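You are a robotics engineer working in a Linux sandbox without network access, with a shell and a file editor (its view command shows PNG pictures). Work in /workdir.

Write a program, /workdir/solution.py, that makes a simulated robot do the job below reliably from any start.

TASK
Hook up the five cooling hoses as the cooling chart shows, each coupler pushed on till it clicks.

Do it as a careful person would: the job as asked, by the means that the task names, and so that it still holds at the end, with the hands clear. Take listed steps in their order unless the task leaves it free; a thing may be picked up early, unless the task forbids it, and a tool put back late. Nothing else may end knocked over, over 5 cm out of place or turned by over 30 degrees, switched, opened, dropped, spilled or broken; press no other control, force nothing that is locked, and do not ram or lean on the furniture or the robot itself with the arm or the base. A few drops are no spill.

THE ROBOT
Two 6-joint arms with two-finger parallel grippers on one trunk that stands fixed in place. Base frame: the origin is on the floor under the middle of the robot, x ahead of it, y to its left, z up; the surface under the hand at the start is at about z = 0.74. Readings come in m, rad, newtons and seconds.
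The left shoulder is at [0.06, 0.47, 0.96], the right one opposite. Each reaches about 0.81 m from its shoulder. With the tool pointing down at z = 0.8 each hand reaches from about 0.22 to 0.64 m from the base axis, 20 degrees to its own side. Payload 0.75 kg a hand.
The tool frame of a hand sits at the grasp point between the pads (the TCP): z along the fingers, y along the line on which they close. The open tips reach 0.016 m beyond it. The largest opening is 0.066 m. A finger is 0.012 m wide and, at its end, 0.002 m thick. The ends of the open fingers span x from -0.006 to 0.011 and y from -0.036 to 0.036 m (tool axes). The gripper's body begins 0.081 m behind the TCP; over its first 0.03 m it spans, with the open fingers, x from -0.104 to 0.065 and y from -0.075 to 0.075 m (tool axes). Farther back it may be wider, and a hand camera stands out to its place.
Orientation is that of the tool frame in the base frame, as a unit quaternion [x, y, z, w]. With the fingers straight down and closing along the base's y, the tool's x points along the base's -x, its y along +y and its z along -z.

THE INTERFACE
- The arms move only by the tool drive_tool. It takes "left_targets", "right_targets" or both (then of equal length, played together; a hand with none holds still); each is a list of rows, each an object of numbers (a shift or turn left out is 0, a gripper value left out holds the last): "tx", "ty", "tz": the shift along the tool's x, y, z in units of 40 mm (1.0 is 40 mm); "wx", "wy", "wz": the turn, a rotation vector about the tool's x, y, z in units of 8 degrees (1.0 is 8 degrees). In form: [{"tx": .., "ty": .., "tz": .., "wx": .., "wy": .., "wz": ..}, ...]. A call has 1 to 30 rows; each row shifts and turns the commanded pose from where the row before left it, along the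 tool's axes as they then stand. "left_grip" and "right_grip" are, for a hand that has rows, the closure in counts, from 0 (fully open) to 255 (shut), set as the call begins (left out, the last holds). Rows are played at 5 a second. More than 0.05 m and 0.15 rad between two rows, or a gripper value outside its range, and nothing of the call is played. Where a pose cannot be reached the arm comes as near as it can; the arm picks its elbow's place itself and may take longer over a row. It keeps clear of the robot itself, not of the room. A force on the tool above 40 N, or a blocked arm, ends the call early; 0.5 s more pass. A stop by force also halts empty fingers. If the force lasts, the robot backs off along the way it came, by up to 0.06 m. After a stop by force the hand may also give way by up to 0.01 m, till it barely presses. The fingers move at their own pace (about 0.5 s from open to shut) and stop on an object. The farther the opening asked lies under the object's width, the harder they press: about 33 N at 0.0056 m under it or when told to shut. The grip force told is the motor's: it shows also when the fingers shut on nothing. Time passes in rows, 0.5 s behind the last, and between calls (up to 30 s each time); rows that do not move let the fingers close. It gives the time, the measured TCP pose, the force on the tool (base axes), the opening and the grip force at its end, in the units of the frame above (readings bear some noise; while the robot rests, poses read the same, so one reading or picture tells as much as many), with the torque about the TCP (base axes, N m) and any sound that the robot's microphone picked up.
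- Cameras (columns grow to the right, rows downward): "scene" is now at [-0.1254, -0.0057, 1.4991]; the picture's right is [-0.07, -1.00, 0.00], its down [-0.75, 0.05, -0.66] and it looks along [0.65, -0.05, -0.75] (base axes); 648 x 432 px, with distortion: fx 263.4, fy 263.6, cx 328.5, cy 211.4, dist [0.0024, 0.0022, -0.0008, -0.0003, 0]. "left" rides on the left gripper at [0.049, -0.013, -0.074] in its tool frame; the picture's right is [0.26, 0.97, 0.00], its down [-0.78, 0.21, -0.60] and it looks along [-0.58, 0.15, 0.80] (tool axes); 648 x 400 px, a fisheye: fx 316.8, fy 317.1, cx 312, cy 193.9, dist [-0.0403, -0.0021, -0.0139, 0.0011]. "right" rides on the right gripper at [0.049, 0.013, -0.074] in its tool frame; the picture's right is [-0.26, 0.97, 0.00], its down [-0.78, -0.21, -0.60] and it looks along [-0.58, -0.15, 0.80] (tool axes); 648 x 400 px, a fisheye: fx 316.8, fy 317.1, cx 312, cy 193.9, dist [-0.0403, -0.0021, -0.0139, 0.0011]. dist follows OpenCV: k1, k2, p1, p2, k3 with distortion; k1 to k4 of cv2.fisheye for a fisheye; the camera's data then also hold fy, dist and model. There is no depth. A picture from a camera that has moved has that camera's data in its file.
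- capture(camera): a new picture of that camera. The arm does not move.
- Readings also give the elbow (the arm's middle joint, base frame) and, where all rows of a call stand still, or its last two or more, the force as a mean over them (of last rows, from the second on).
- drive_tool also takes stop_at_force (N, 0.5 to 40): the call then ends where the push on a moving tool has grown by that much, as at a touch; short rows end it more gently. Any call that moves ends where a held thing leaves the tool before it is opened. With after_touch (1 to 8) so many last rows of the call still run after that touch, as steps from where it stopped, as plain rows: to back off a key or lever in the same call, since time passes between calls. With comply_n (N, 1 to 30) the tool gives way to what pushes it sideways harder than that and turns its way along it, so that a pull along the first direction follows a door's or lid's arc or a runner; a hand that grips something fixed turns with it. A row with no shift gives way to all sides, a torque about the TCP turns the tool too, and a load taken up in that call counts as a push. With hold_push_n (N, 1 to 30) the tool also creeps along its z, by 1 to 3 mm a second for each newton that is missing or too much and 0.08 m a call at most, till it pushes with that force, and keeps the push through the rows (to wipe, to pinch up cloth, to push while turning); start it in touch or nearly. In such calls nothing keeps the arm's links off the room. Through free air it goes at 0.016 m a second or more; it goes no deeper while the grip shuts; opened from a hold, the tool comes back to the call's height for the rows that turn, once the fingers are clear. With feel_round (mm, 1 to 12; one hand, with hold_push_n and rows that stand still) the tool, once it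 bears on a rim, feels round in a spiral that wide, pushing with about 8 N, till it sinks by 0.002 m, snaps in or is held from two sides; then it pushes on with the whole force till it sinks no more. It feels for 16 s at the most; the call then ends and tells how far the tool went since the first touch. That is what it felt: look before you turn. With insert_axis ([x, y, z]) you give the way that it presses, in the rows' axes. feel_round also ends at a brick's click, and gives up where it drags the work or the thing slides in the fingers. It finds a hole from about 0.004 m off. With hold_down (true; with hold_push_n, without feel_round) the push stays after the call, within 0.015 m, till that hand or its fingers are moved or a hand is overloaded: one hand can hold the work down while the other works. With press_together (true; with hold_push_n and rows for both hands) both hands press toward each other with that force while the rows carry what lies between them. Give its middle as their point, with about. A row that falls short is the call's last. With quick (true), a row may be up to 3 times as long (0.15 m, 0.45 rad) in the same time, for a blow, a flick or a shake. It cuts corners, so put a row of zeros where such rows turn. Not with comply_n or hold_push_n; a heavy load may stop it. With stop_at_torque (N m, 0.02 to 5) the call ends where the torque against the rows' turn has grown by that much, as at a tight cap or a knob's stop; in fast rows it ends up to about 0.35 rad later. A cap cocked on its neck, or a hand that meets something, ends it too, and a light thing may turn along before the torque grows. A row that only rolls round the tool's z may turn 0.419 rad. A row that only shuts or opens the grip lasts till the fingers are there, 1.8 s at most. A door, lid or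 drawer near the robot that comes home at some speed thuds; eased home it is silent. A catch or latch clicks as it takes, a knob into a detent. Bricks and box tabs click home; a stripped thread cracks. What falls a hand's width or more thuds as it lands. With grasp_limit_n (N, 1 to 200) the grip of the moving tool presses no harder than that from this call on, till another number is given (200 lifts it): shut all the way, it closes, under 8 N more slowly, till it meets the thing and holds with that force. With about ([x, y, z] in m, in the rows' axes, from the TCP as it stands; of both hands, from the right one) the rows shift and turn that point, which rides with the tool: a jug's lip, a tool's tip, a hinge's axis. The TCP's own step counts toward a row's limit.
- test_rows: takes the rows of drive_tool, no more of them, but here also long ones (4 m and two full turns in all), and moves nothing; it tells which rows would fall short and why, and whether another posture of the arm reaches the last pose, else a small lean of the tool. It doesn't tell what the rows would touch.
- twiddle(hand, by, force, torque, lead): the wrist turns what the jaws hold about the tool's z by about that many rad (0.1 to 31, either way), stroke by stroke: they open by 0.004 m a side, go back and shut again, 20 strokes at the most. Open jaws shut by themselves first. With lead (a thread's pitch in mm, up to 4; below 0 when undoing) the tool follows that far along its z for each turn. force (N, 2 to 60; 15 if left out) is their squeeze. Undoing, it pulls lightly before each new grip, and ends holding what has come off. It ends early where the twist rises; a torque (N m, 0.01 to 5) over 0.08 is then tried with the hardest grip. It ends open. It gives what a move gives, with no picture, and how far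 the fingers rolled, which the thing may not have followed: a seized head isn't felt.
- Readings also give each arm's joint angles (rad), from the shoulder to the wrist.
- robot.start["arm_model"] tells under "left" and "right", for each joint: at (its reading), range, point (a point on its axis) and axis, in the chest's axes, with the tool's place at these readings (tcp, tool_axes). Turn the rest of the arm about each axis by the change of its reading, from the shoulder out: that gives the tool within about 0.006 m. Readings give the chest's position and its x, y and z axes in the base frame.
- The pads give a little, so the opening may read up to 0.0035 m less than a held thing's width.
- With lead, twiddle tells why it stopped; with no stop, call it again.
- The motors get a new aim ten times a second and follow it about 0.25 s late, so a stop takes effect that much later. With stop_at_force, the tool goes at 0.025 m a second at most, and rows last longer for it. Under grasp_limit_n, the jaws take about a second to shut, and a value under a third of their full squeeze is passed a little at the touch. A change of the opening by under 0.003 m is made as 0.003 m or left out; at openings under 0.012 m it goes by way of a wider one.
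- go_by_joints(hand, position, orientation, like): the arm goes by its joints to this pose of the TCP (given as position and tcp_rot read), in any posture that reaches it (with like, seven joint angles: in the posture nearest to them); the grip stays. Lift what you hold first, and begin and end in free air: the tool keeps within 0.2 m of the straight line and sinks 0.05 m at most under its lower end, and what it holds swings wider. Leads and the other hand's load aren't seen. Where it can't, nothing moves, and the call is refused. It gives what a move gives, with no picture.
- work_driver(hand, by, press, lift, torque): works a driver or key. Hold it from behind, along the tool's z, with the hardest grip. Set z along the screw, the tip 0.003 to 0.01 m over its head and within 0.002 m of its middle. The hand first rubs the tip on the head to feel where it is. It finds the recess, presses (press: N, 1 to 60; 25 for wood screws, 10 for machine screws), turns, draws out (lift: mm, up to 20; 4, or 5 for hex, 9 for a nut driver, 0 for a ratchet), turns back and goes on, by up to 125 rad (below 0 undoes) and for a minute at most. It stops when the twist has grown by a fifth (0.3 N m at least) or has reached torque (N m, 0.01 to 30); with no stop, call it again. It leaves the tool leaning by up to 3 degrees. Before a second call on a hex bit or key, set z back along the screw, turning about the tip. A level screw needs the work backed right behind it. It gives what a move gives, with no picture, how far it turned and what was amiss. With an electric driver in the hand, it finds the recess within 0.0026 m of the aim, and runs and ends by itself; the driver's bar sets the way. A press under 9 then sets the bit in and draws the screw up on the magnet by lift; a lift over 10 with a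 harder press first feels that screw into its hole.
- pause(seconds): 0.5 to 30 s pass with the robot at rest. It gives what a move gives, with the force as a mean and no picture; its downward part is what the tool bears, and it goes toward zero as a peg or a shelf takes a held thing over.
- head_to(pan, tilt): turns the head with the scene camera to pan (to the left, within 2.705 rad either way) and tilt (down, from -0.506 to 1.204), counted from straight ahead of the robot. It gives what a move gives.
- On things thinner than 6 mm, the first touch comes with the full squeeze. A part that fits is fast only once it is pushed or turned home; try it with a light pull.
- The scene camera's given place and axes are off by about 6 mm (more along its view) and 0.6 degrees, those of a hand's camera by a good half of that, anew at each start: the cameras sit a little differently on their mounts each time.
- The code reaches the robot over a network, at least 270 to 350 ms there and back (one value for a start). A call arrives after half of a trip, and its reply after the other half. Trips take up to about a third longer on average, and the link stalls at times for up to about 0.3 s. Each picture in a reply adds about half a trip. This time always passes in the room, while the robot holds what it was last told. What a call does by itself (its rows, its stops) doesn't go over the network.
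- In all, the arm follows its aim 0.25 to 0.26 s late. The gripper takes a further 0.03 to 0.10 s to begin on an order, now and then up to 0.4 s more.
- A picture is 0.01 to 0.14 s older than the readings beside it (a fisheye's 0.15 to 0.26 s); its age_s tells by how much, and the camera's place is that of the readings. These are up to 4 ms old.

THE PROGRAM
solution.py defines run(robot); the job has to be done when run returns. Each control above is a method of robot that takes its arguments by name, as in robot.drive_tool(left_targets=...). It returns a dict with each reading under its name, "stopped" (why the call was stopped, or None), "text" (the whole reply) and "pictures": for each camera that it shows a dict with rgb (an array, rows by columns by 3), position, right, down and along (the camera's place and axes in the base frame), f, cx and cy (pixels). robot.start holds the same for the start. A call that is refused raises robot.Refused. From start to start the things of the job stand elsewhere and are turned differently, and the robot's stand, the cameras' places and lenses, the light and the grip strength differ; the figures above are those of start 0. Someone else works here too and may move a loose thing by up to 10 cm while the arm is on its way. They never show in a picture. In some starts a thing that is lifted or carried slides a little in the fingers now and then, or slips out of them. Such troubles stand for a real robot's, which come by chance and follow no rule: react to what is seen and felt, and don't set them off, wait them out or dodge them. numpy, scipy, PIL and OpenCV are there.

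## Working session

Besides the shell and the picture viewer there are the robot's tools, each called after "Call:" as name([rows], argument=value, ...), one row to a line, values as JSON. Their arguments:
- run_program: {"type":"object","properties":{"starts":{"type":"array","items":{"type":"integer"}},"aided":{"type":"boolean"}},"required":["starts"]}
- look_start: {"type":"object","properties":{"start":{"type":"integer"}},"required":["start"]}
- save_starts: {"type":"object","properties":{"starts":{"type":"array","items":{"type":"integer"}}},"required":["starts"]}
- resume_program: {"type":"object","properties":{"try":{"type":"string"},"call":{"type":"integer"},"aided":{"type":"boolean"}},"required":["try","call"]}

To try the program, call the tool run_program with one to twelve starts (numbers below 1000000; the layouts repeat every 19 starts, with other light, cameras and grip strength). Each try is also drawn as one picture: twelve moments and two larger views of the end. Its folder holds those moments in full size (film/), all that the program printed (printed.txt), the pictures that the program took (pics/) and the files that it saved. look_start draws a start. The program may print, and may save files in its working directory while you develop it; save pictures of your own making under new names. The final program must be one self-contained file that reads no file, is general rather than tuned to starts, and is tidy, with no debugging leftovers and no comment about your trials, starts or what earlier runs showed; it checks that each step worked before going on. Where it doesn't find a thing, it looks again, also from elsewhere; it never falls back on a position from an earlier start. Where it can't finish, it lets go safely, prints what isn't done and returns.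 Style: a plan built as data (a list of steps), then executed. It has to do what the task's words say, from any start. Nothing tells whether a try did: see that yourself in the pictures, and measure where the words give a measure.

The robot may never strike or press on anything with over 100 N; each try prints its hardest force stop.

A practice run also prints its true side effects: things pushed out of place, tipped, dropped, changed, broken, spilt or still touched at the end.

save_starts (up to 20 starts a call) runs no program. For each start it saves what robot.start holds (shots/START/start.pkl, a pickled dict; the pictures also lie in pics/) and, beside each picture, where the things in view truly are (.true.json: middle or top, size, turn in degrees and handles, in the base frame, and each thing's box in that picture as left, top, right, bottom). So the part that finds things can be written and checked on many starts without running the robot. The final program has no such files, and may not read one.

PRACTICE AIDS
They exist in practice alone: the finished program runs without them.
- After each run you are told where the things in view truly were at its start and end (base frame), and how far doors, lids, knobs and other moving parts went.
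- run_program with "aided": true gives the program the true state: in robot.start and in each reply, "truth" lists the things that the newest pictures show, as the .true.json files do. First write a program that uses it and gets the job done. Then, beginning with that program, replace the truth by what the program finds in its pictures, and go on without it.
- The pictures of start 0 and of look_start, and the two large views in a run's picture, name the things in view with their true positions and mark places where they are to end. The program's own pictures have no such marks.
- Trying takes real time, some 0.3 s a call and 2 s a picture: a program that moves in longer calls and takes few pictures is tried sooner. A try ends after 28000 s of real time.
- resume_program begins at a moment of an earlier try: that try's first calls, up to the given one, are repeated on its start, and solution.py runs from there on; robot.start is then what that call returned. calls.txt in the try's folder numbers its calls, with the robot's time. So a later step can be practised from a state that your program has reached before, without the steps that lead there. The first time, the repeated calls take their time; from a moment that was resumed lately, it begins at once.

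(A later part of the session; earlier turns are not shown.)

```bash
cd /workdir && cat src/c_fit.py src/f_scene.py
```

```text
# ------------------------------------------------- fitting solids to pictures

BRASS, BLUE, RED, BLACK, WHITE = range(5)
COLOURS = {"blue": BLUE, "red": RED, "black": BLACK}


class View:
    """A picture, split into one channel for each colour that matters."""

    def __init__(self, picture):
        self.camera = Camera(picture)
        rgb = blur(np.asarray(picture["rgb"], np.float32), 0.6)
        top, low = rgb.max(2), rgb.min(2)
        grey = (top - low < 0.2 * top) & (top > 0.55 * np.percentile(top, 97))
        white = np.median(rgb[grey], axis=0) if grey.sum() > 100 else np.full(3, 180.0)
        self.rgb = rgb = (rgb / white).astype(np.float32)
        r, g, b = np.moveaxis(rgb, 2, 0)
        total = r + g + b + 0.15
        light = np.log(rgb.max(2) + 0.12) / 1.3
        self.channels = np.stack([np.clip((np.minimum(r, g) - b) / total / 0.27, 0, 1),
                                  np.clip((b - r) / total / 0.45, 0, 1),
                                  np.clip(((r - g) / total - 0.15) / 0.4, 0, 1),
                                  -light, light], -1).astype(np.float32)
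        self.clear = np.ones(top.shape, np.float32)
        if self.camera.fisheye:
            v, u = np.indices(top.shape)
            self.clear[np.hypot(u - self.camera.centre[0], v - self.camera.centre[1]) > 0.96 * self.camera.f[0]] = 0

    def hide(self, camera, parts, margin=3):
        """Marks the pixels that these solids cover as telling nothing."""
        for corners, _ in parts:
            rim = corners[hull(corners, camera.place, corners.mean(0) - camera.place)[0]]
            rim = np.linspace(rim, np.roll(rim, -1, 0), 8, endpoint=False, axis=1).reshape(-1, 3)
            rim = np.round(camera.pixel(rim)).astype(np.int32)
            cv2.fillPoly(self.clear, [rim], 0)
            cv2.polylines(self.clear, [rim], True, 0, 2 * margin + 1)

    def at(self, pixels, kinds):
        """Each pixel's value in its own channel, and whether it can be seen."""
        u, v = pixels[..., 0], pixels[..., 1]
        kinds = np.broadcast_to(kinds, u.shape)
        return (map_coordinates(self.channels, [v, u, kinds], order=1, mode="nearest"),
                map_coordinates(self.clear, [v, u], order=0))

    def edges(self, pixels, outward, kinds, reach):
        """Looks along the normals for the place where each colour ends."""
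        s = np.arange(-reach - 1.5, reach + 1.6, 0.5)
        grid = pixels[:, None] + outward[:, None] * s[:, None]
        value, clear = self.at(grid, kinds[:, None])
        colour = sample(self.rgb, grid)
        drop = (value[:, :-6] - value[:, 6:]) * clear[:, :-6] * clear[:, 6:]
        steep = np.linalg.norm(colour[:, 2:-4] - colour[:, 4:-2], axis=-1)
        score = np.maximum(drop, 0) ** 2 * steep ** 0.7
        s = s[3:-3]
        row = np.arange(len(pixels))
        best = np.clip(np.argmax(score * np.exp(-(s / reach) ** 2), 1), 1, len(s) - 2)
        a, b, c = (score[row, best + i] for i in (-1, 0, 1))
        peak = (b >= a) & (b >= c)
        offset = s[best] + 0.25 * (a - c) / np.minimum(a - 2 * b + c, -1e-9) * peak
        return offset, ramp(drop[row, best], 0.06, 0.25) * peak, clear[:, len(s) // 2 + 3]


def prism(x0, x1, r0, r1=None, sides=20, phase=0.0, at=(0, 0, 0)):
    a = phase + np.arange(sides) * 2 * np.pi / sides
    return np.vstack([np.c_[np.full(sides, x), r * np.cos(a), r * np.sin(a)]
                      for x, r in ((x0, r0), (x1, r1 or r0))]) + at


def box(xs, ys, zs):
    return np.array(list(itertools.product(xs, ys, zs)))


def flatten(points, eye, toward):
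    """Where points appear from eye on a plane across toward."""
    w = unit(np.asarray(toward, float))
    u = unit(np.cross(w, np.eye(3)[np.argmin(np.abs(w))]))
    d = points - eye
    return np.stack([d @ u, d @ np.cross(w, u)], -1) / np.maximum(d @ w, 1e-4)[..., None]


def hull(corners, eye, toward):
    flat = flatten(corners, eye, toward)
    order = cv2.convexHull((flat * 1000).astype(np.float32), returnPoints=False).ravel()
    return order, flat[order]


def outline(parts, eye, toward, spacing):
    """Points on the visible outlines of convex solids that are listed from near to far.

    Gives for each point its place, a second one along the outline, its colour and its solid.
    """
    rims = [hull(corners, eye, toward) for corners, _ in parts]
    found = []
    for i, ((corners, kind), (order, _)) in enumerate(zip(parts, rims)):
        if kind is None:
            continue
        rim = corners[np.r_[order, order[0]]]
        run = np.r_[0, np.cumsum(np.linalg.norm(np.diff(unit(rim - eye), axis=0), axis=1) + 1e-9)]
        marks = np.linspace(0, run[-1], 2 * max(8, int(run[-1] / spacing)) + 1)[1::2]
        k = np.searchsorted(run, marks) - 1
        along = rim[k + 1] - rim[k]
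        points = rim[k] + along * ((marks - run[k]) / np.diff(run)[k])[:, None]
        found.append((points, points + 1e-4 * unit(along), np.full(len(k), kind), np.full(len(k), i)))
    points, ahead, kinds, owner = map(np.concatenate, zip(*found))
    flat, shown = flatten(points, eye, toward), np.ones(len(points), bool)
    for i, ((_, kind), (_, rim)) in enumerate(zip(parts, rims)):
        side = unit(np.roll(rim, -1, 0) - rim)
        d = flat[:, None] - rim
        inside = (side[:, 0] * d[..., 1] - side[:, 1] * d[..., 0]).min(1) > -0.003
        shown &= ~(inside & ((owner > i) | ((owner < i) & (kinds == kind))))
    return points[shown], ahead[shown], kinds[shown], owner[shown]


def normals(camera, points, ahead):
    pixels = camera.pixel(points)
    t = unit(camera.pixel(ahead) - pixels)
    return pixels, np.stack([t[..., 1], -t[..., 0]], -1)


@dataclass
class Fit:
    x: np.ndarray            # the parameters
    information: np.ndarray  # their inverse covariance
    support: np.ndarray      # for each outline point in view, how well the picture bears it out
    owner: np.ndarray        # and the solid that it belongs to

    def share(self, solids=None):
        s = self.support if solids is None else self.support[np.isin(self.owner, solids)]
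        return s.sum() / max(len(s), 8)


def fit(view, camera_of, outline_of, x, mean, information, reaches, noise=1.5):
    """Moves a model till its outline lies on the picture's edges.

    camera_of(x) is the camera in the model's frame; mean and information are what is known of x.
    """
    x = np.array(x, float)
    for reach in reaches:
        camera = camera_of(x)
        points, ahead, kinds, owner = outline_of(camera.place)
        pixels, outward = normals(camera, points, ahead)
        offset, strength, clear = view.edges(pixels, outward, kinds, reach)
        slope = np.stack([((camera_of(x + 1e-5 * e).pixel(points) - pixels) * outward).sum(1) / 1e-5
                          for e in np.eye(len(x))], 1)
        step, width = np.zeros(len(x)), 0.3 + 0.25 * reach
        for _ in range(6):
            agree = strength / (1 + ((offset - slope @ step) / width) ** 2) ** 2
            weighted = slope.T * agree / max(noise, width) ** 2
            total = weighted @ slope + information
            step = np.linalg.solve(total, weighted @ offset + information @ (mean - x))
        x = x + step
    support = strength / (1 + ((offset - slope @ step) / 1.5) ** 4)
    return Fit(x, total, support[clear > 0], owner[clear > 0])


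def known(*spreads):
    return np.diag(1 / np.square(spreads))


def contrast(view, camera, points, ahead, kinds, gap):
    """For each of many placings of an outline, how much more of its colour it has inside than outside."""
    pixels, outward = normals(camera, points, ahead)
    (inner, a), (outer, b) = (view.at(pixels + outward * gap * s, kinds) for s in (-1, 1))
    return (np.clip(inner - outer, -0.6, 0.6) * a * b).mean(-1)


# -------------------------------------------------------------- the whole scene

def find_rig(view):
    """The rig in a scene view, from its blue and its red block; None if they aren't there."""
    table = TableMap(view, (0.35, -0.6), (0.8, 0.6), TABLE + PORT_HEIGHT)
    blue, red = (cv2.blur(table.maps[..., k], (45, 25)) for k in (BLUE, RED))
    half = round(0.25 / CELL)
    blue, red = (cv2.dilate(m, np.ones((15, 1))) * 0.7 + m * 0.3 for m in (blue, red))
    both = blue[:, 2 * half:] * red[:, :-2 * half]
    if both.max() < 0.1:
        return None
    i, j = np.argwhere(both > 0.9 * both.max()).mean(0)
    place = np.r_[table.low + np.array([i, j + half]) * CELL - [0.02, 0], TABLE]
    rig, eye = Rig(place, 0.0), view.camera

    def camera_of(x):
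        return Rig(place + [*x[:2], 0], x[2]).seen_by(eye.at(eye.place + Z * x[3], eye.axes))

    best = max((fit(view, camera_of, lambda e: rig.outline(e, 0.003), [d, 0, yaw, 0], np.zeros(4),
                    known(0.03, 0.03, 0.1, 0.01), (8, 6, 4, 3, 2, 2))
                for d in (-0.015, 0, 0.015) for yaw in (-0.06, 0, 0.06)), key=Fit.share)
    return Rig(place + [*best.x[:2], 0], best.x[2]) if best.share() > 0.25 else None


def align_scene(view, rig):
    """The scene camera as it has to sit in its given frame to show the rig as the view does."""
    eye = view.camera

    def corrected(x):
        return eye.at(eye.place + x[:3], turn(x[3:]) @ eye.axes)

    best = fit(view, lambda x: rig.seen_by(corrected(x)), lambda e: rig.outline(e, 0.003), np.zeros(6),
               np.zeros(6), known(0.01, 0.01, 0.01, 0.008, 0.008, 0.008), (6, 4, 3, 2, 2))
    return corrected(best.x).within(eye.place, eye.axes)


def pairings(items, singles=False):
    """All ways to split items into pairs; a single is paired with None."""
    if not items:
        yield []
        return
    for other in [None] * singles + items[1:]:
        for rest in pairings([i for i in items[1:] if i != other], singles):
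            yield [(items[0], other)] + rest


def read_chart(view, rig):
    """The chart's hoses as (colour, left port, right port); None if it can't be read.

    The chart leans behind the mould. It shows the ports in their true order and spacing between a blue
    and a red box, and each hose as a U below them.
    """
    ys, zs = np.meshgrid(np.arange(0.45, -0.45, -CELL), np.arange(0.36, -0.02, -CELL))
    pixels = view.camera.pixel(rig.point(np.stack([0.25 + 0.4 * zs, ys, zs], -1)))
    rgb = sample(view.rgb, pixels)
    centres = []
    for colour in (BLUE, RED):
        ink = cv2.morphologyEx(sample(view.channels[..., colour], pixels), cv2.MORPH_CLOSE, np.ones((15, 15)))
        ink = cv2.blur(cv2.morphologyEx(ink, cv2.MORPH_OPEN, np.ones((13, 13))), (5, 5)) * (zs > 0.08)
        if ink.max() < 0.2:
            return None
        _, _, stats, middles = cv2.connectedComponentsWithStats(np.uint8(ink > 0.5 * ink.max()))
        centres.append(middles[1 + stats[1:, cv2.CC_STAT_AREA].argmax()])
    across = (centres[1] - centres[0]) / 10
    light = blur(rgb.min(2), 0.8)
    ink = 1 - light / np.maximum(cv2.morphologyEx(light, cv2.MORPH_CLOSE, np.ones((9, 9))), 0.01)
    t = np.linspace(0.1, np.pi - 0.1, 40)
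    u, v = np.sign(np.cos(t)) * np.abs(np.cos(t)) ** 0.85, np.sin(t) ** 0.85
    readings = []
    for shear, grow in itertools.product((-0.1, -0.05, 0, 0.05, 0.1), (-0.015, 0, 0.015)):
        down, arcs = np.array([shear, 1]) * np.linalg.norm(across), {}
        for a, b in itertools.combinations(PORTS, 2):
            depth = 1.3 + np.arange(0.6, 4.2, 0.06)[:, None] * v
            side = -10 * (PORTS[a] + PORTS[b] + (PORTS[a] - PORTS[b]) * u) * (1 + grow * depth)
            curves = np.mean(centres, 0) + side[..., None] * across + depth[..., None] * down
            inked = np.sort(sample(ink, curves), axis=1)[:, :20].mean(1)
            arcs[a, b] = inked.max(), curves[inked.argmax()]
        readings += [([arcs[pair] for pair in pairs], pairs) for pairs in pairings(list(PORTS))]
    arcs, pairs = max(readings, key=lambda reading: sum(inked for inked, _ in reading[0]))
    if min(inked for inked, _ in arcs) < 0.1:
        return None
    paper = np.percentile(sample(rgb, arcs[0][1][None] + 0.4 * down)[0], 80, axis=0)
    hoses = []
    for (_, curve), (a, b) in zip(arcs, pairs):
        r, g, bl = np.median(1 - sample(rgb, curve[None])[0] / paper, axis=0)
        hoses.append((BLUE if bl < 0.77 * r else RED if r < 0.65 * bl else BLACK, a, b))
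    return hoses


@dataclass(eq=False)
class Hose:
    colour: int
    ends: list          # each a loose Coupler, the name of the port that it is on, or None if it isn't seen
    path: np.ndarray    # from the first end to the second
    doubt: float = 0.0  # near 0 if no other way of pairing the ends comes into question

    @property
    def ports(self):
        return [end for end in self.ends if isinstance(end, str)]

    @property
    def loose(self):
        return [end for end in self.ends if isinstance(end, Coupler)]

    def path_from(self, end):
        return self.path if end is self.ends[0] else self.path[::-1]

    def opens(self, end):
        """1 if the hose's bend lies to the left of this end as it points ahead, else -1."""
        return -1 if wrap(np.diff(heading(np.diff(self.path_from(end), axis=0)))).sum() > 0 else 1

    def end(self, side):
        """The loose end from which the hose bends to this side, if there is one, else another."""
        return max(self.loose, key=lambda coupler: side * self.opens(coupler))

    def points(self):
        """Points that cover the hose and its loose couplers."""
        return np.vstack([self.path] + [c.place + box([-0.014, -0.004, 0.006, 0.016], [-0.005, 0.005], [0])
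                                        @ frame(c.yaw).T for c in self.loose])


def in_space(path, camera, plugged):
    """A path on the map as points in space. A hose droops from each end that is plugged in."""
    run = np.linspace(0, HOSE_LENGTH, len(path))
    from_port = np.minimum(run if plugged[0] else np.inf, run[::-1] if plugged[1] else np.full(len(run), np.inf))
    heights = 0.005 + (PORT_HEIGHT - 0.005) * np.cos(np.pi / 2 * np.minimum(from_port / 0.22, 1)) ** 2
    return camera.on_level(camera.pixel(np.c_[path, np.full(len(path), LYING)]), TABLE + heights[:, None])


def find_hoses(table, camera, rig, chart):
    """The chart's hoses on a map, each with its ends."""
    def tail(end):
        if isinstance(end, Coupler):
            return end.point(TAIL), end.yaw + np.pi
        a, b = camera.on_level(camera.pixel([rig.port(end, SEATED + TAIL - d) for d in (0, 0.01)]), LYING)
        return a, heading(b - a)

    def hose(colour, ends, path, doubt):
        return Hose(colour, ends, in_space(path, camera, [isinstance(end, str) for end in ends]), doubt)

    hoses, halves = [], []
    for colour, a, b in chart:
        if a in rig.taken and b in rig.taken:
            cost, path = table.trace(colour, *tail(a), [tail(b)])[0]
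            hoses.append(hose(colour, [a, b], path, ramp(cost, 15, 25)))
            table.fade(colour, path)
        else:
            halves += [port for port in (a, b) if port in rig.taken]
    loose = table.couplers([colour for colour, *ports in chart for port in ports if port not in rig.taken])
    for colour in COLOURS.values():
        ends = [port for port in halves if rig.taken[port] == colour] + [c for c in loose if c.colour == colour]
        tails = [tail(end) for end in ends]
        traces = [table.trace(colour, *start, tails) for start in tails]

        def link(i, j):
            if j is None:
                return traces[i][-1][0] + 6, traces[i][-1][1]
            there, back = traces[i][j], traces[j][i]
            return there if there[0] <= back[0] else (back[0], back[1][::-1])

        options = sorted((sum(link(*pair)[0] for pair in pairs), n, pairs)
                         for n, pairs in enumerate(pairings(list(range(len(ends))), True)))
        least, _, pairs = options[0]
        for i, j in pairs:
            rivals = [cost for cost, _, other in options
                      if any(b is not None and (a, b) != (i, j) and {a, b} & {i, j} for a, b in other)]
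            doubt = np.exp((least - min(rivals, default=np.inf)) / 2)
            hoses.append(hose(colour, [ends[i], None if j is None else ends[j]], link(i, j)[1], doubt))
    return hoses


def lies_under(table, hose, other):
    """How surely, from 0 to 1, a hose lies under another one."""
    apart = np.linalg.norm(hose.path[:, None, :2] - other.points()[:, :2], axis=-1).min(1)
    if apart.min() > 0.008:
        return 0.0
    if hose.colour == other.colour:
        return 0.3

    def hidden(a, b):
        points = np.linspace(a.path[:-1], a.path[1:], 4, endpoint=False).reshape(-1, 3)
        near = np.linalg.norm(points[:, None, :2] - b.points()[:, :2], axis=-1).min(1) < 0.007
        own, theirs = (table.at(table.maps[..., h.colour], points[near]) for h in (a, b))
        return np.maximum(theirs - own, 0).sum() + 0.2

    under, over = hidden(hose, other), hidden(other, hose)
    return under / (under + over)
```

```bash
cd /workdir && grep -E "survey|MOVE|TROUBLE|STOPPED|pushed|end,|OFFAIM" runs/025_start21/dbg.txt | cut -c1-260 | head -70
```

```text
[21 36s p6] survey b[(454,329,-22),(410,231,-22)] b[(452,-7,-22),(432,-83,-14)] r[(468,-265,-22),(508,-165,-22)] r[(472,69,7),(484,-41,0)] k[(444,-427,-7),(462,-321,-7)]
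[21 36s p6] MOVE 0 30.2 left pick:(452,-7,-22),10 lift: let_down:(392,409,-18) put_down:(433,514,0)
[26 56s p8] OFFAIM 23 15
[26 56s p8] TROUBLE in move the left hand was held up
[26 56s p8] TROUBLE in pick the left hand was held up
[33 67s p9] survey b[(456,329,-22),(410,231,-22)] b[(452,-7,-22),(432,-83,-14)] r[(468,-265,-22),(510,-165,-22)] r[(472,69,7),(484,-41,0)] k[(444,-427,-7),(462,-321,-7)]
[33 67s p9] MOVE 0 31.4 left pick:(452,-7,-22),15 lift: let_down:(392,409,-18) put_down:(433,514,0)
[38 88s p11] OFFAIM 21 16
[38 88s p11] TROUBLE in move the left hand was held up
[38 88s p11] TROUBLE in pick the left hand was held up
[40 91s p11] OFFAIM 41 44
[40 91s p11] TROUBLE in move the left hand was held up
[43 95s p12] survey b[(454,329,-22),(410,231,-22)] b[(452,-5,-22),(432,-83,-14)] r[(468,-265,-22),(508,-165,-22)] r[(472,69,7),(482,-39,7)] k[(444,-427,-7),(462,-321,-7)]
[43 95s p12] MOVE 0 33.1 left pick:(452,-5,-22),20 lift: let_down:(422,84,-17) plug:B
[49 115s p14] OFFAIM 23 15
[49 115s p14] TROUBLE in move the left hand was held up
[49 115s p14] TROUBLE in pick the left hand was held up
[51 118s p14] OFFAIM 34 49
[51 118s p14] TROUBLE in move the left hand was held up
[54 122s p15] survey b[(456,329,-22),(410,231,-22)] b[(452,-5,-22),(432,-83,-14)] r[(468,-265,-22),(510,-165,-22)] r[(472,69,7),(482,-39,7)] k[(444,-427,-7),(462,-321,-7)]
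[54 122s p15] MOVE 0 34.7 left pick:(452,-5,-22),25 lift: let_down:(422,84,-17) plug:B
[59 140s p17] OFFAIM 21 15
[59 140s p17] TROUBLE in move the left hand was held up
[59 140s p17] TROUBLE in pick the left hand was held up
[61 143s p17] OFFAIM 36 44
[61 143s p17] TROUBLE in move the left hand was held up
[62 144s p17] OFFAIM 23 18
[64 147s p18] survey b[(454,329,-22),(410,231,-22)] b[(452,-5,-22),(432,-83,-14)] r[(468,-265,-22),(510,-165,-22)] r[(472,69,7),(482,-39,7)] k[(444,-427,-7),(462,-321,-7)]
[64 147s p18] MOVE 0 35.9 left pick:(410,231,-22),10 lift: let_down:(392,469,18) put_down:(432,364,0)
[85 199s p21] survey b[(394,463,14),(432,369,14)] b[(452,-5,-22),(432,-83,-14)] r[(468,-265,-22),(510,-165,-22)] r[(472,69,7),(482,-39,7)] k[(444,-427,-7),(462,-321,-7)]
[85 199s p21] MOVE 1 30.3 left pick:(452,-5,-22),40 lift: let_down:(392,189,-18) put_down:(432,294,0)
[94 227s p23] OFFAIM 27 19
[94 227s p23] TROUBLE in move the coupler slipped or caught on something
[94 227s p23] TROUBLE in lift the coupler slipped or caught on something
[97 238s p23] OFFAIM 38 32
[97 238s p23] TROUBLE in move the left hand was held up
[104 248s p24] survey b[(394,463,14),(432,367,14)] b[(434,-55,-52),None] r[(468,-265,-22),(510,-165,-22)] r[(472,69,7),(490,-25,7)] k[(444,-427,-7),(462,-321,-7)]
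[104 248s p24] MOVE 1 30.8 right pick:(510,-165,-22),10 lift: let_down:(392,-611,-18) put_down:(432,-506,0)
[127 305s p27] survey b[(394,463,14),(432,367,14)] b[(434,-55,-52),None] r[(372,-567,-7),(428,-515,-22)] r[(472,69,7),(490,-25,7)] k[(444,-427,-7),(462,-321,-7)]
[127 305s p27] MOVE 2 26.1 right pick:(490,-25,7),20 lift: let_down:(447,-146,20) plug:C
[133 324s p29] OFFAIM 21 12
[133 324s p29] TROUBLE in move the right hand was held up
[133 324s p29] TROUBLE in pick the right hand was held up
[135 326s p29] OFFAIM 37 42
[135 326s p29] TROUBLE in move the right hand was held up
[138 330s p30] survey b[(394,463,14),(432,367,14)] b[(434,-57,-52),None] r[(372,-567,-7),(428,-515,-22)] r[(472,69,7),(486,-29,7)] k[(444,-427,-7),(462,-321,-7)]
[138 330s p30] MOVE 2 28.3 right pick:(486,-29,7),25 lift: let_down:(447,-146,20) plug:C
[147 357s p32] OFFAIM 26 17
[147 357s p32] TROUBLE in move the coupler slipped or caught on something
[147 357s p32] TROUBLE in lift the coupler slipped or caught on something
[150 368s p32] OFFAIM 31 31
[150 368s p32] TROUBLE in move the right hand was held up
[157 378s p33] survey b[(394,463,14),(432,367,14)] b[(448,31,-105),(464,-61,-90)] r[(372,-567,-7),(428,-515,-22)] r[(408,-19,-7),(414,-85,-52)] k[(444,-427,-7),(462,-321,-7)]
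[157 378s p33] MOVE 2 21.1 right pick:(414,-85,-52),20 lift: let_down:(447,-146,20) plug:C
[159 391s p34] TROUBLE in pick the coupler isn't where it lay
[165 400s p35] survey b[(394,463,14),(432,367,14)] b[(448,31,-105),(464,-61,-90)] r[(372,-567,-7),(428,-515,-22)] r[(408,-19,-7),(414,-85,-52)] k[(444,-427,-7),(462,-321,-7)]
[165 400s p35] MOVE 2 22.6 right pick:(414,-85,-52),15 lift: let_down:(447,-146,20) plug:C
[167 413s p36] TROUBLE in pick the coupler isn't where it lay
[173 422s p37] survey b[(394,463,14),(432,367,14)] b[(464,-61,-90),None] r[(372,-567,-7),(428,-515,-22)] r[(442,21,52),(408,-19,-7)] k[(444,-427,-7),(462,-321,-7)]
[173 422s p37] MOVE 2 inf None 
[175 432s p38] survey b[(390,461,14),(426,365,14)] b[(444,33,-105),(460,-61,-90)] r[(370,-569,-7),(426,-517,-22)] r[(404,-19,-7),(410,-87,-59)] k[(444,-431,-14),(460,-321,-7)]
[175 432s p38] MOVE 2 24.1 right pick:(410,-87,-59),25 lift: let_down:(447,-146,20) plug:C
[177 445s p39] TROUBLE in pick the coupler isn't where it lay
[184 455s p40] survey b[(448,31,-105),(464,-61,-90)] b[(394,463,14),(430,367,14)] r[(372,-567,-7),(430,-515,-22)] r[(408,-17,-7),(414,-85,-52)] k[(444,-427,-7),(462,-321,-7)]
[184 455s p40] MOVE 2 25.6 left pick:(448,31,-105),20 lift: let_down:(392,89,-18) put_down:(432,194,0)
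[186 468s p41] TROUBLE in pick the coupler isn't where it lay
[192 477s p42] survey b[(394,463,14),(430,367,14)] b[(464,-61,-90),None] r[(372,-567,-7),(428,-515,-22)] r[(442,21,52),(408,-17,-7)] k[(444,-427,-7),(462,-321,-7)]
[192 477s p42] MOVE 2 inf None 
[194 486s p43] survey b[(444,33,-105),(460,-61,-90)] b[(390,461,14),(426,365,14)] r[(370,-569,-7),(426,-517,-22)] r[(404,-19,-7),(410,-87,-59)] k[(442,-431,-14),(460,-321,-7)]
[194 486s p43] MOVE 2 26.7 left pick:(444,33,-105),25 lift: let_down:(392,89,-18) put_down:(432,194,0)
```

```bash
cd /workdir && grep -E "survey|MOVE|TROUBLE|STOPPED|pushed|end,|OFFAIM" runs/025_start34/dbg.txt | cut -c1-260 | tail -20; df -h /workdir | tail -1; du -sh runs
```

```text
[847 2153s p160] OFFAIM 24 14
[847 2153s p160] TROUBLE in move the coupler slipped or caught on something
[847 2153s p160] TROUBLE in lift the coupler slipped or caught on something
[850 2164s p160] OFFAIM 43 29
[850 2164s p160] TROUBLE in move the right hand was held up
[851 2165s p160] STOPPED stopped in row 1 (right hand): the force on the tool passed its limit at 40 N (the readings are from after the stop); the commanded pose is now the measured one
[857 2174s p161] survey b[(460,299,0),(466,193,0)] b[(368,-673,-14),(436,-587,-22)] r[(434,-351,7),(392,-229,14)] r[(450,43,-14),(470,19,7)] k[(456,-63,22),(452,-47,45)]
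[857 2174s p161] MOVE 2 24.3 right pick:(456,-63,22),25 lift: let_down:(445,-152,-20) plug:2
[859 2187s p162] TROUBLE in pick the coupler isn't where it lay
[865 2197s p163] survey b[(368,-673,-14),(436,-587,-22)] b[(460,299,0),(466,193,0)] r[(432,-349,14),(392,-229,14)] r[(450,43,-14),(470,19,7)] k[(456,-63,22),(452,-47,45)]
[865 2197s p163] MOVE 2 24.5 right pick:(452,-47,45),25 lift: let_down:(420,-102,13) plug:5
[867 2210s p164] TROUBLE in pick the coupler isn't where it lay
[873 2220s p165] survey b[(460,299,0),(466,193,0)] b[(368,-673,-14),(436,-587,-22)] r[(432,-349,14),(390,-229,14)] r[(450,43,-14),(470,19,7)] k[(456,-63,22),(452,-47,45)]
[873 2220s p165] MOVE 2 26.8 right pick:(456,-63,22),20 lift: let_down:(445,-152,-20) plug:2
[882 2249s p167] OFFAIM 27 15
[882 2249s p167] TROUBLE in move the coupler slipped or caught on something
[882 2249s p167] TROUBLE in lift the coupler slipped or caught on something
[885 2260s p167] OFFAIM 37 37
[885 2260s p167] TROUBLE in move the right hand was held up
[891 2270s p167] end, cpu 521
/dev/vda        252G  6.7G   75G   9% /
5.1G	runs
```

```bash
cd /workdir && ls runs/025_start21 | head -20; ls runs/025_start21 | grep -E "d03[3-6]|d041"; sed -n '/^\[157 /,/^\[167 /p' runs/025_start21/dbg.txt | cut -c1-200; cat mont.py
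```

```text
aim.txt
calls.txt
d003_r.jpg
d005_r.jpg
d006_plan.jpg
d007_c.jpg
d008_c.jpg
d009_plan.jpg
d010_c.jpg
d011_c.jpg
d012_plan.jpg
d013_c.jpg
d014_c.jpg
d015_plan.jpg
d016_c.jpg
d017_c.jpg
d018_plan.jpg
d019_c.jpg
d020_c.jpg
d021_plan.jpg
d033_plan.jpg
d034_c.jpg
d035_plan.jpg
d036_c.jpg
d041_c.jpg
[157 378s p33] survey b[(394,463,14),(432,367,14)] b[(448,31,-105),(464,-61,-90)] r[(372,-567,-7),(428,-515,-22)] r[(408,-19,-7),(414,-85,-52)] k[(444,-427,-7),(462,-321,-7)]
[157 378s p33] MOVE 2 21.1 right pick:(414,-85,-52),20 lift: let_down:(447,-146,20) plug:C
[158 391s p33]     move [-1.5, 2.3, -1.3] [-0.3, 0.2, 0.4] 0.035 [0.0, 0.0, 0.0]
[159 391s p34]   fit r[409.4, -71.6, 746.9] yaw-64.6 rise-1.5 roll6.9 s0.29
[159 391s p34]   fit r[414.0, -82.7, 751.3] yaw-64.0 rise1.1 roll0.4 s0.44
[159 391s p34] TROUBLE in pick the coupler isn't where it lay
[159 391s p34]   release
[160 393s p34]     grip 148 0.028
[161 394s p34]     move [0.2, -0.1, -3.1] [-0.2, -0.0, 0.1] 0.028 [0.0, 0.0, 0.0]
[162 396s p34]     grip 0 0.0659
[163 397s p34]     move [-0.3, -1.4, -3.3] [-0.6, 0.0, 0.1] 0.0659 [0.0, 0.0, 0.0]
[165 400s p35] survey b[(394,463,14),(432,367,14)] b[(448,31,-105),(464,-61,-90)] r[(372,-567,-7),(428,-515,-22)] r[(408,-19,-7),(414,-85,-52)] k[(444,-427,-7),(462,-321,-7)]
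[165 400s p35] MOVE 2 22.6 right pick:(414,-85,-52),15 lift: let_down:(447,-146,20) plug:C
[166 413s p35]     move [-0.7, -0.2, -2.7] [-0.2, 0.0, 0.2] 0.035 [0.0, 0.0, 0.0]
[167 413s p36]   fit r[408.2, -71.9, 747.5] yaw-56.0 rise-1.5 roll-3.9 s0.26
import sys,cv2,numpy as np
def mont(files,out,cols=2,sc=1.4):
    ims=[cv2.imread(f) if isinstance(f,str) else f for f in files]
    H=max(i.shape[0] for i in ims);W=max(i.shape[1] for i in ims)
    ims=[cv2.copyMakeBorder(i,0,H-i.shape[0],0,W-i.shape[1],cv2.BORDER_CONSTANT) for i in ims]
    for i,f in zip(ims,files):
        if isinstance(f,str): cv2.putText(i,f.split('/')[-1][:-4],(5,15),0,0.5,(0,255,255),1)
    while len(ims)%cols: ims.append(ims[0]*0)
    m=np.vstack([np.hstack(ims[k:k+cols]) for k in range(0,len(ims),cols)])
    cv2.imwrite(out,cv2.resize(m,None,fx=sc,fy=sc,interpolation=cv2.INTER_CUBIC if sc>1 else cv2.INTER_AREA))
if __name__=='__main__':
    mont(sys.argv[4:],sys.argv[1],int(sys.argv[2]),float(sys.argv[3]))
```

```bash
cd /workdir && python3 mont.py v/m.png 2 0.6 runs/025_start21/d033_plan.jpg runs/025_start21/d034_c.jpg runs/025_start21/d036_c.jpg runs/025_start21/d041_c.jpg
```

```text
(no output)
```

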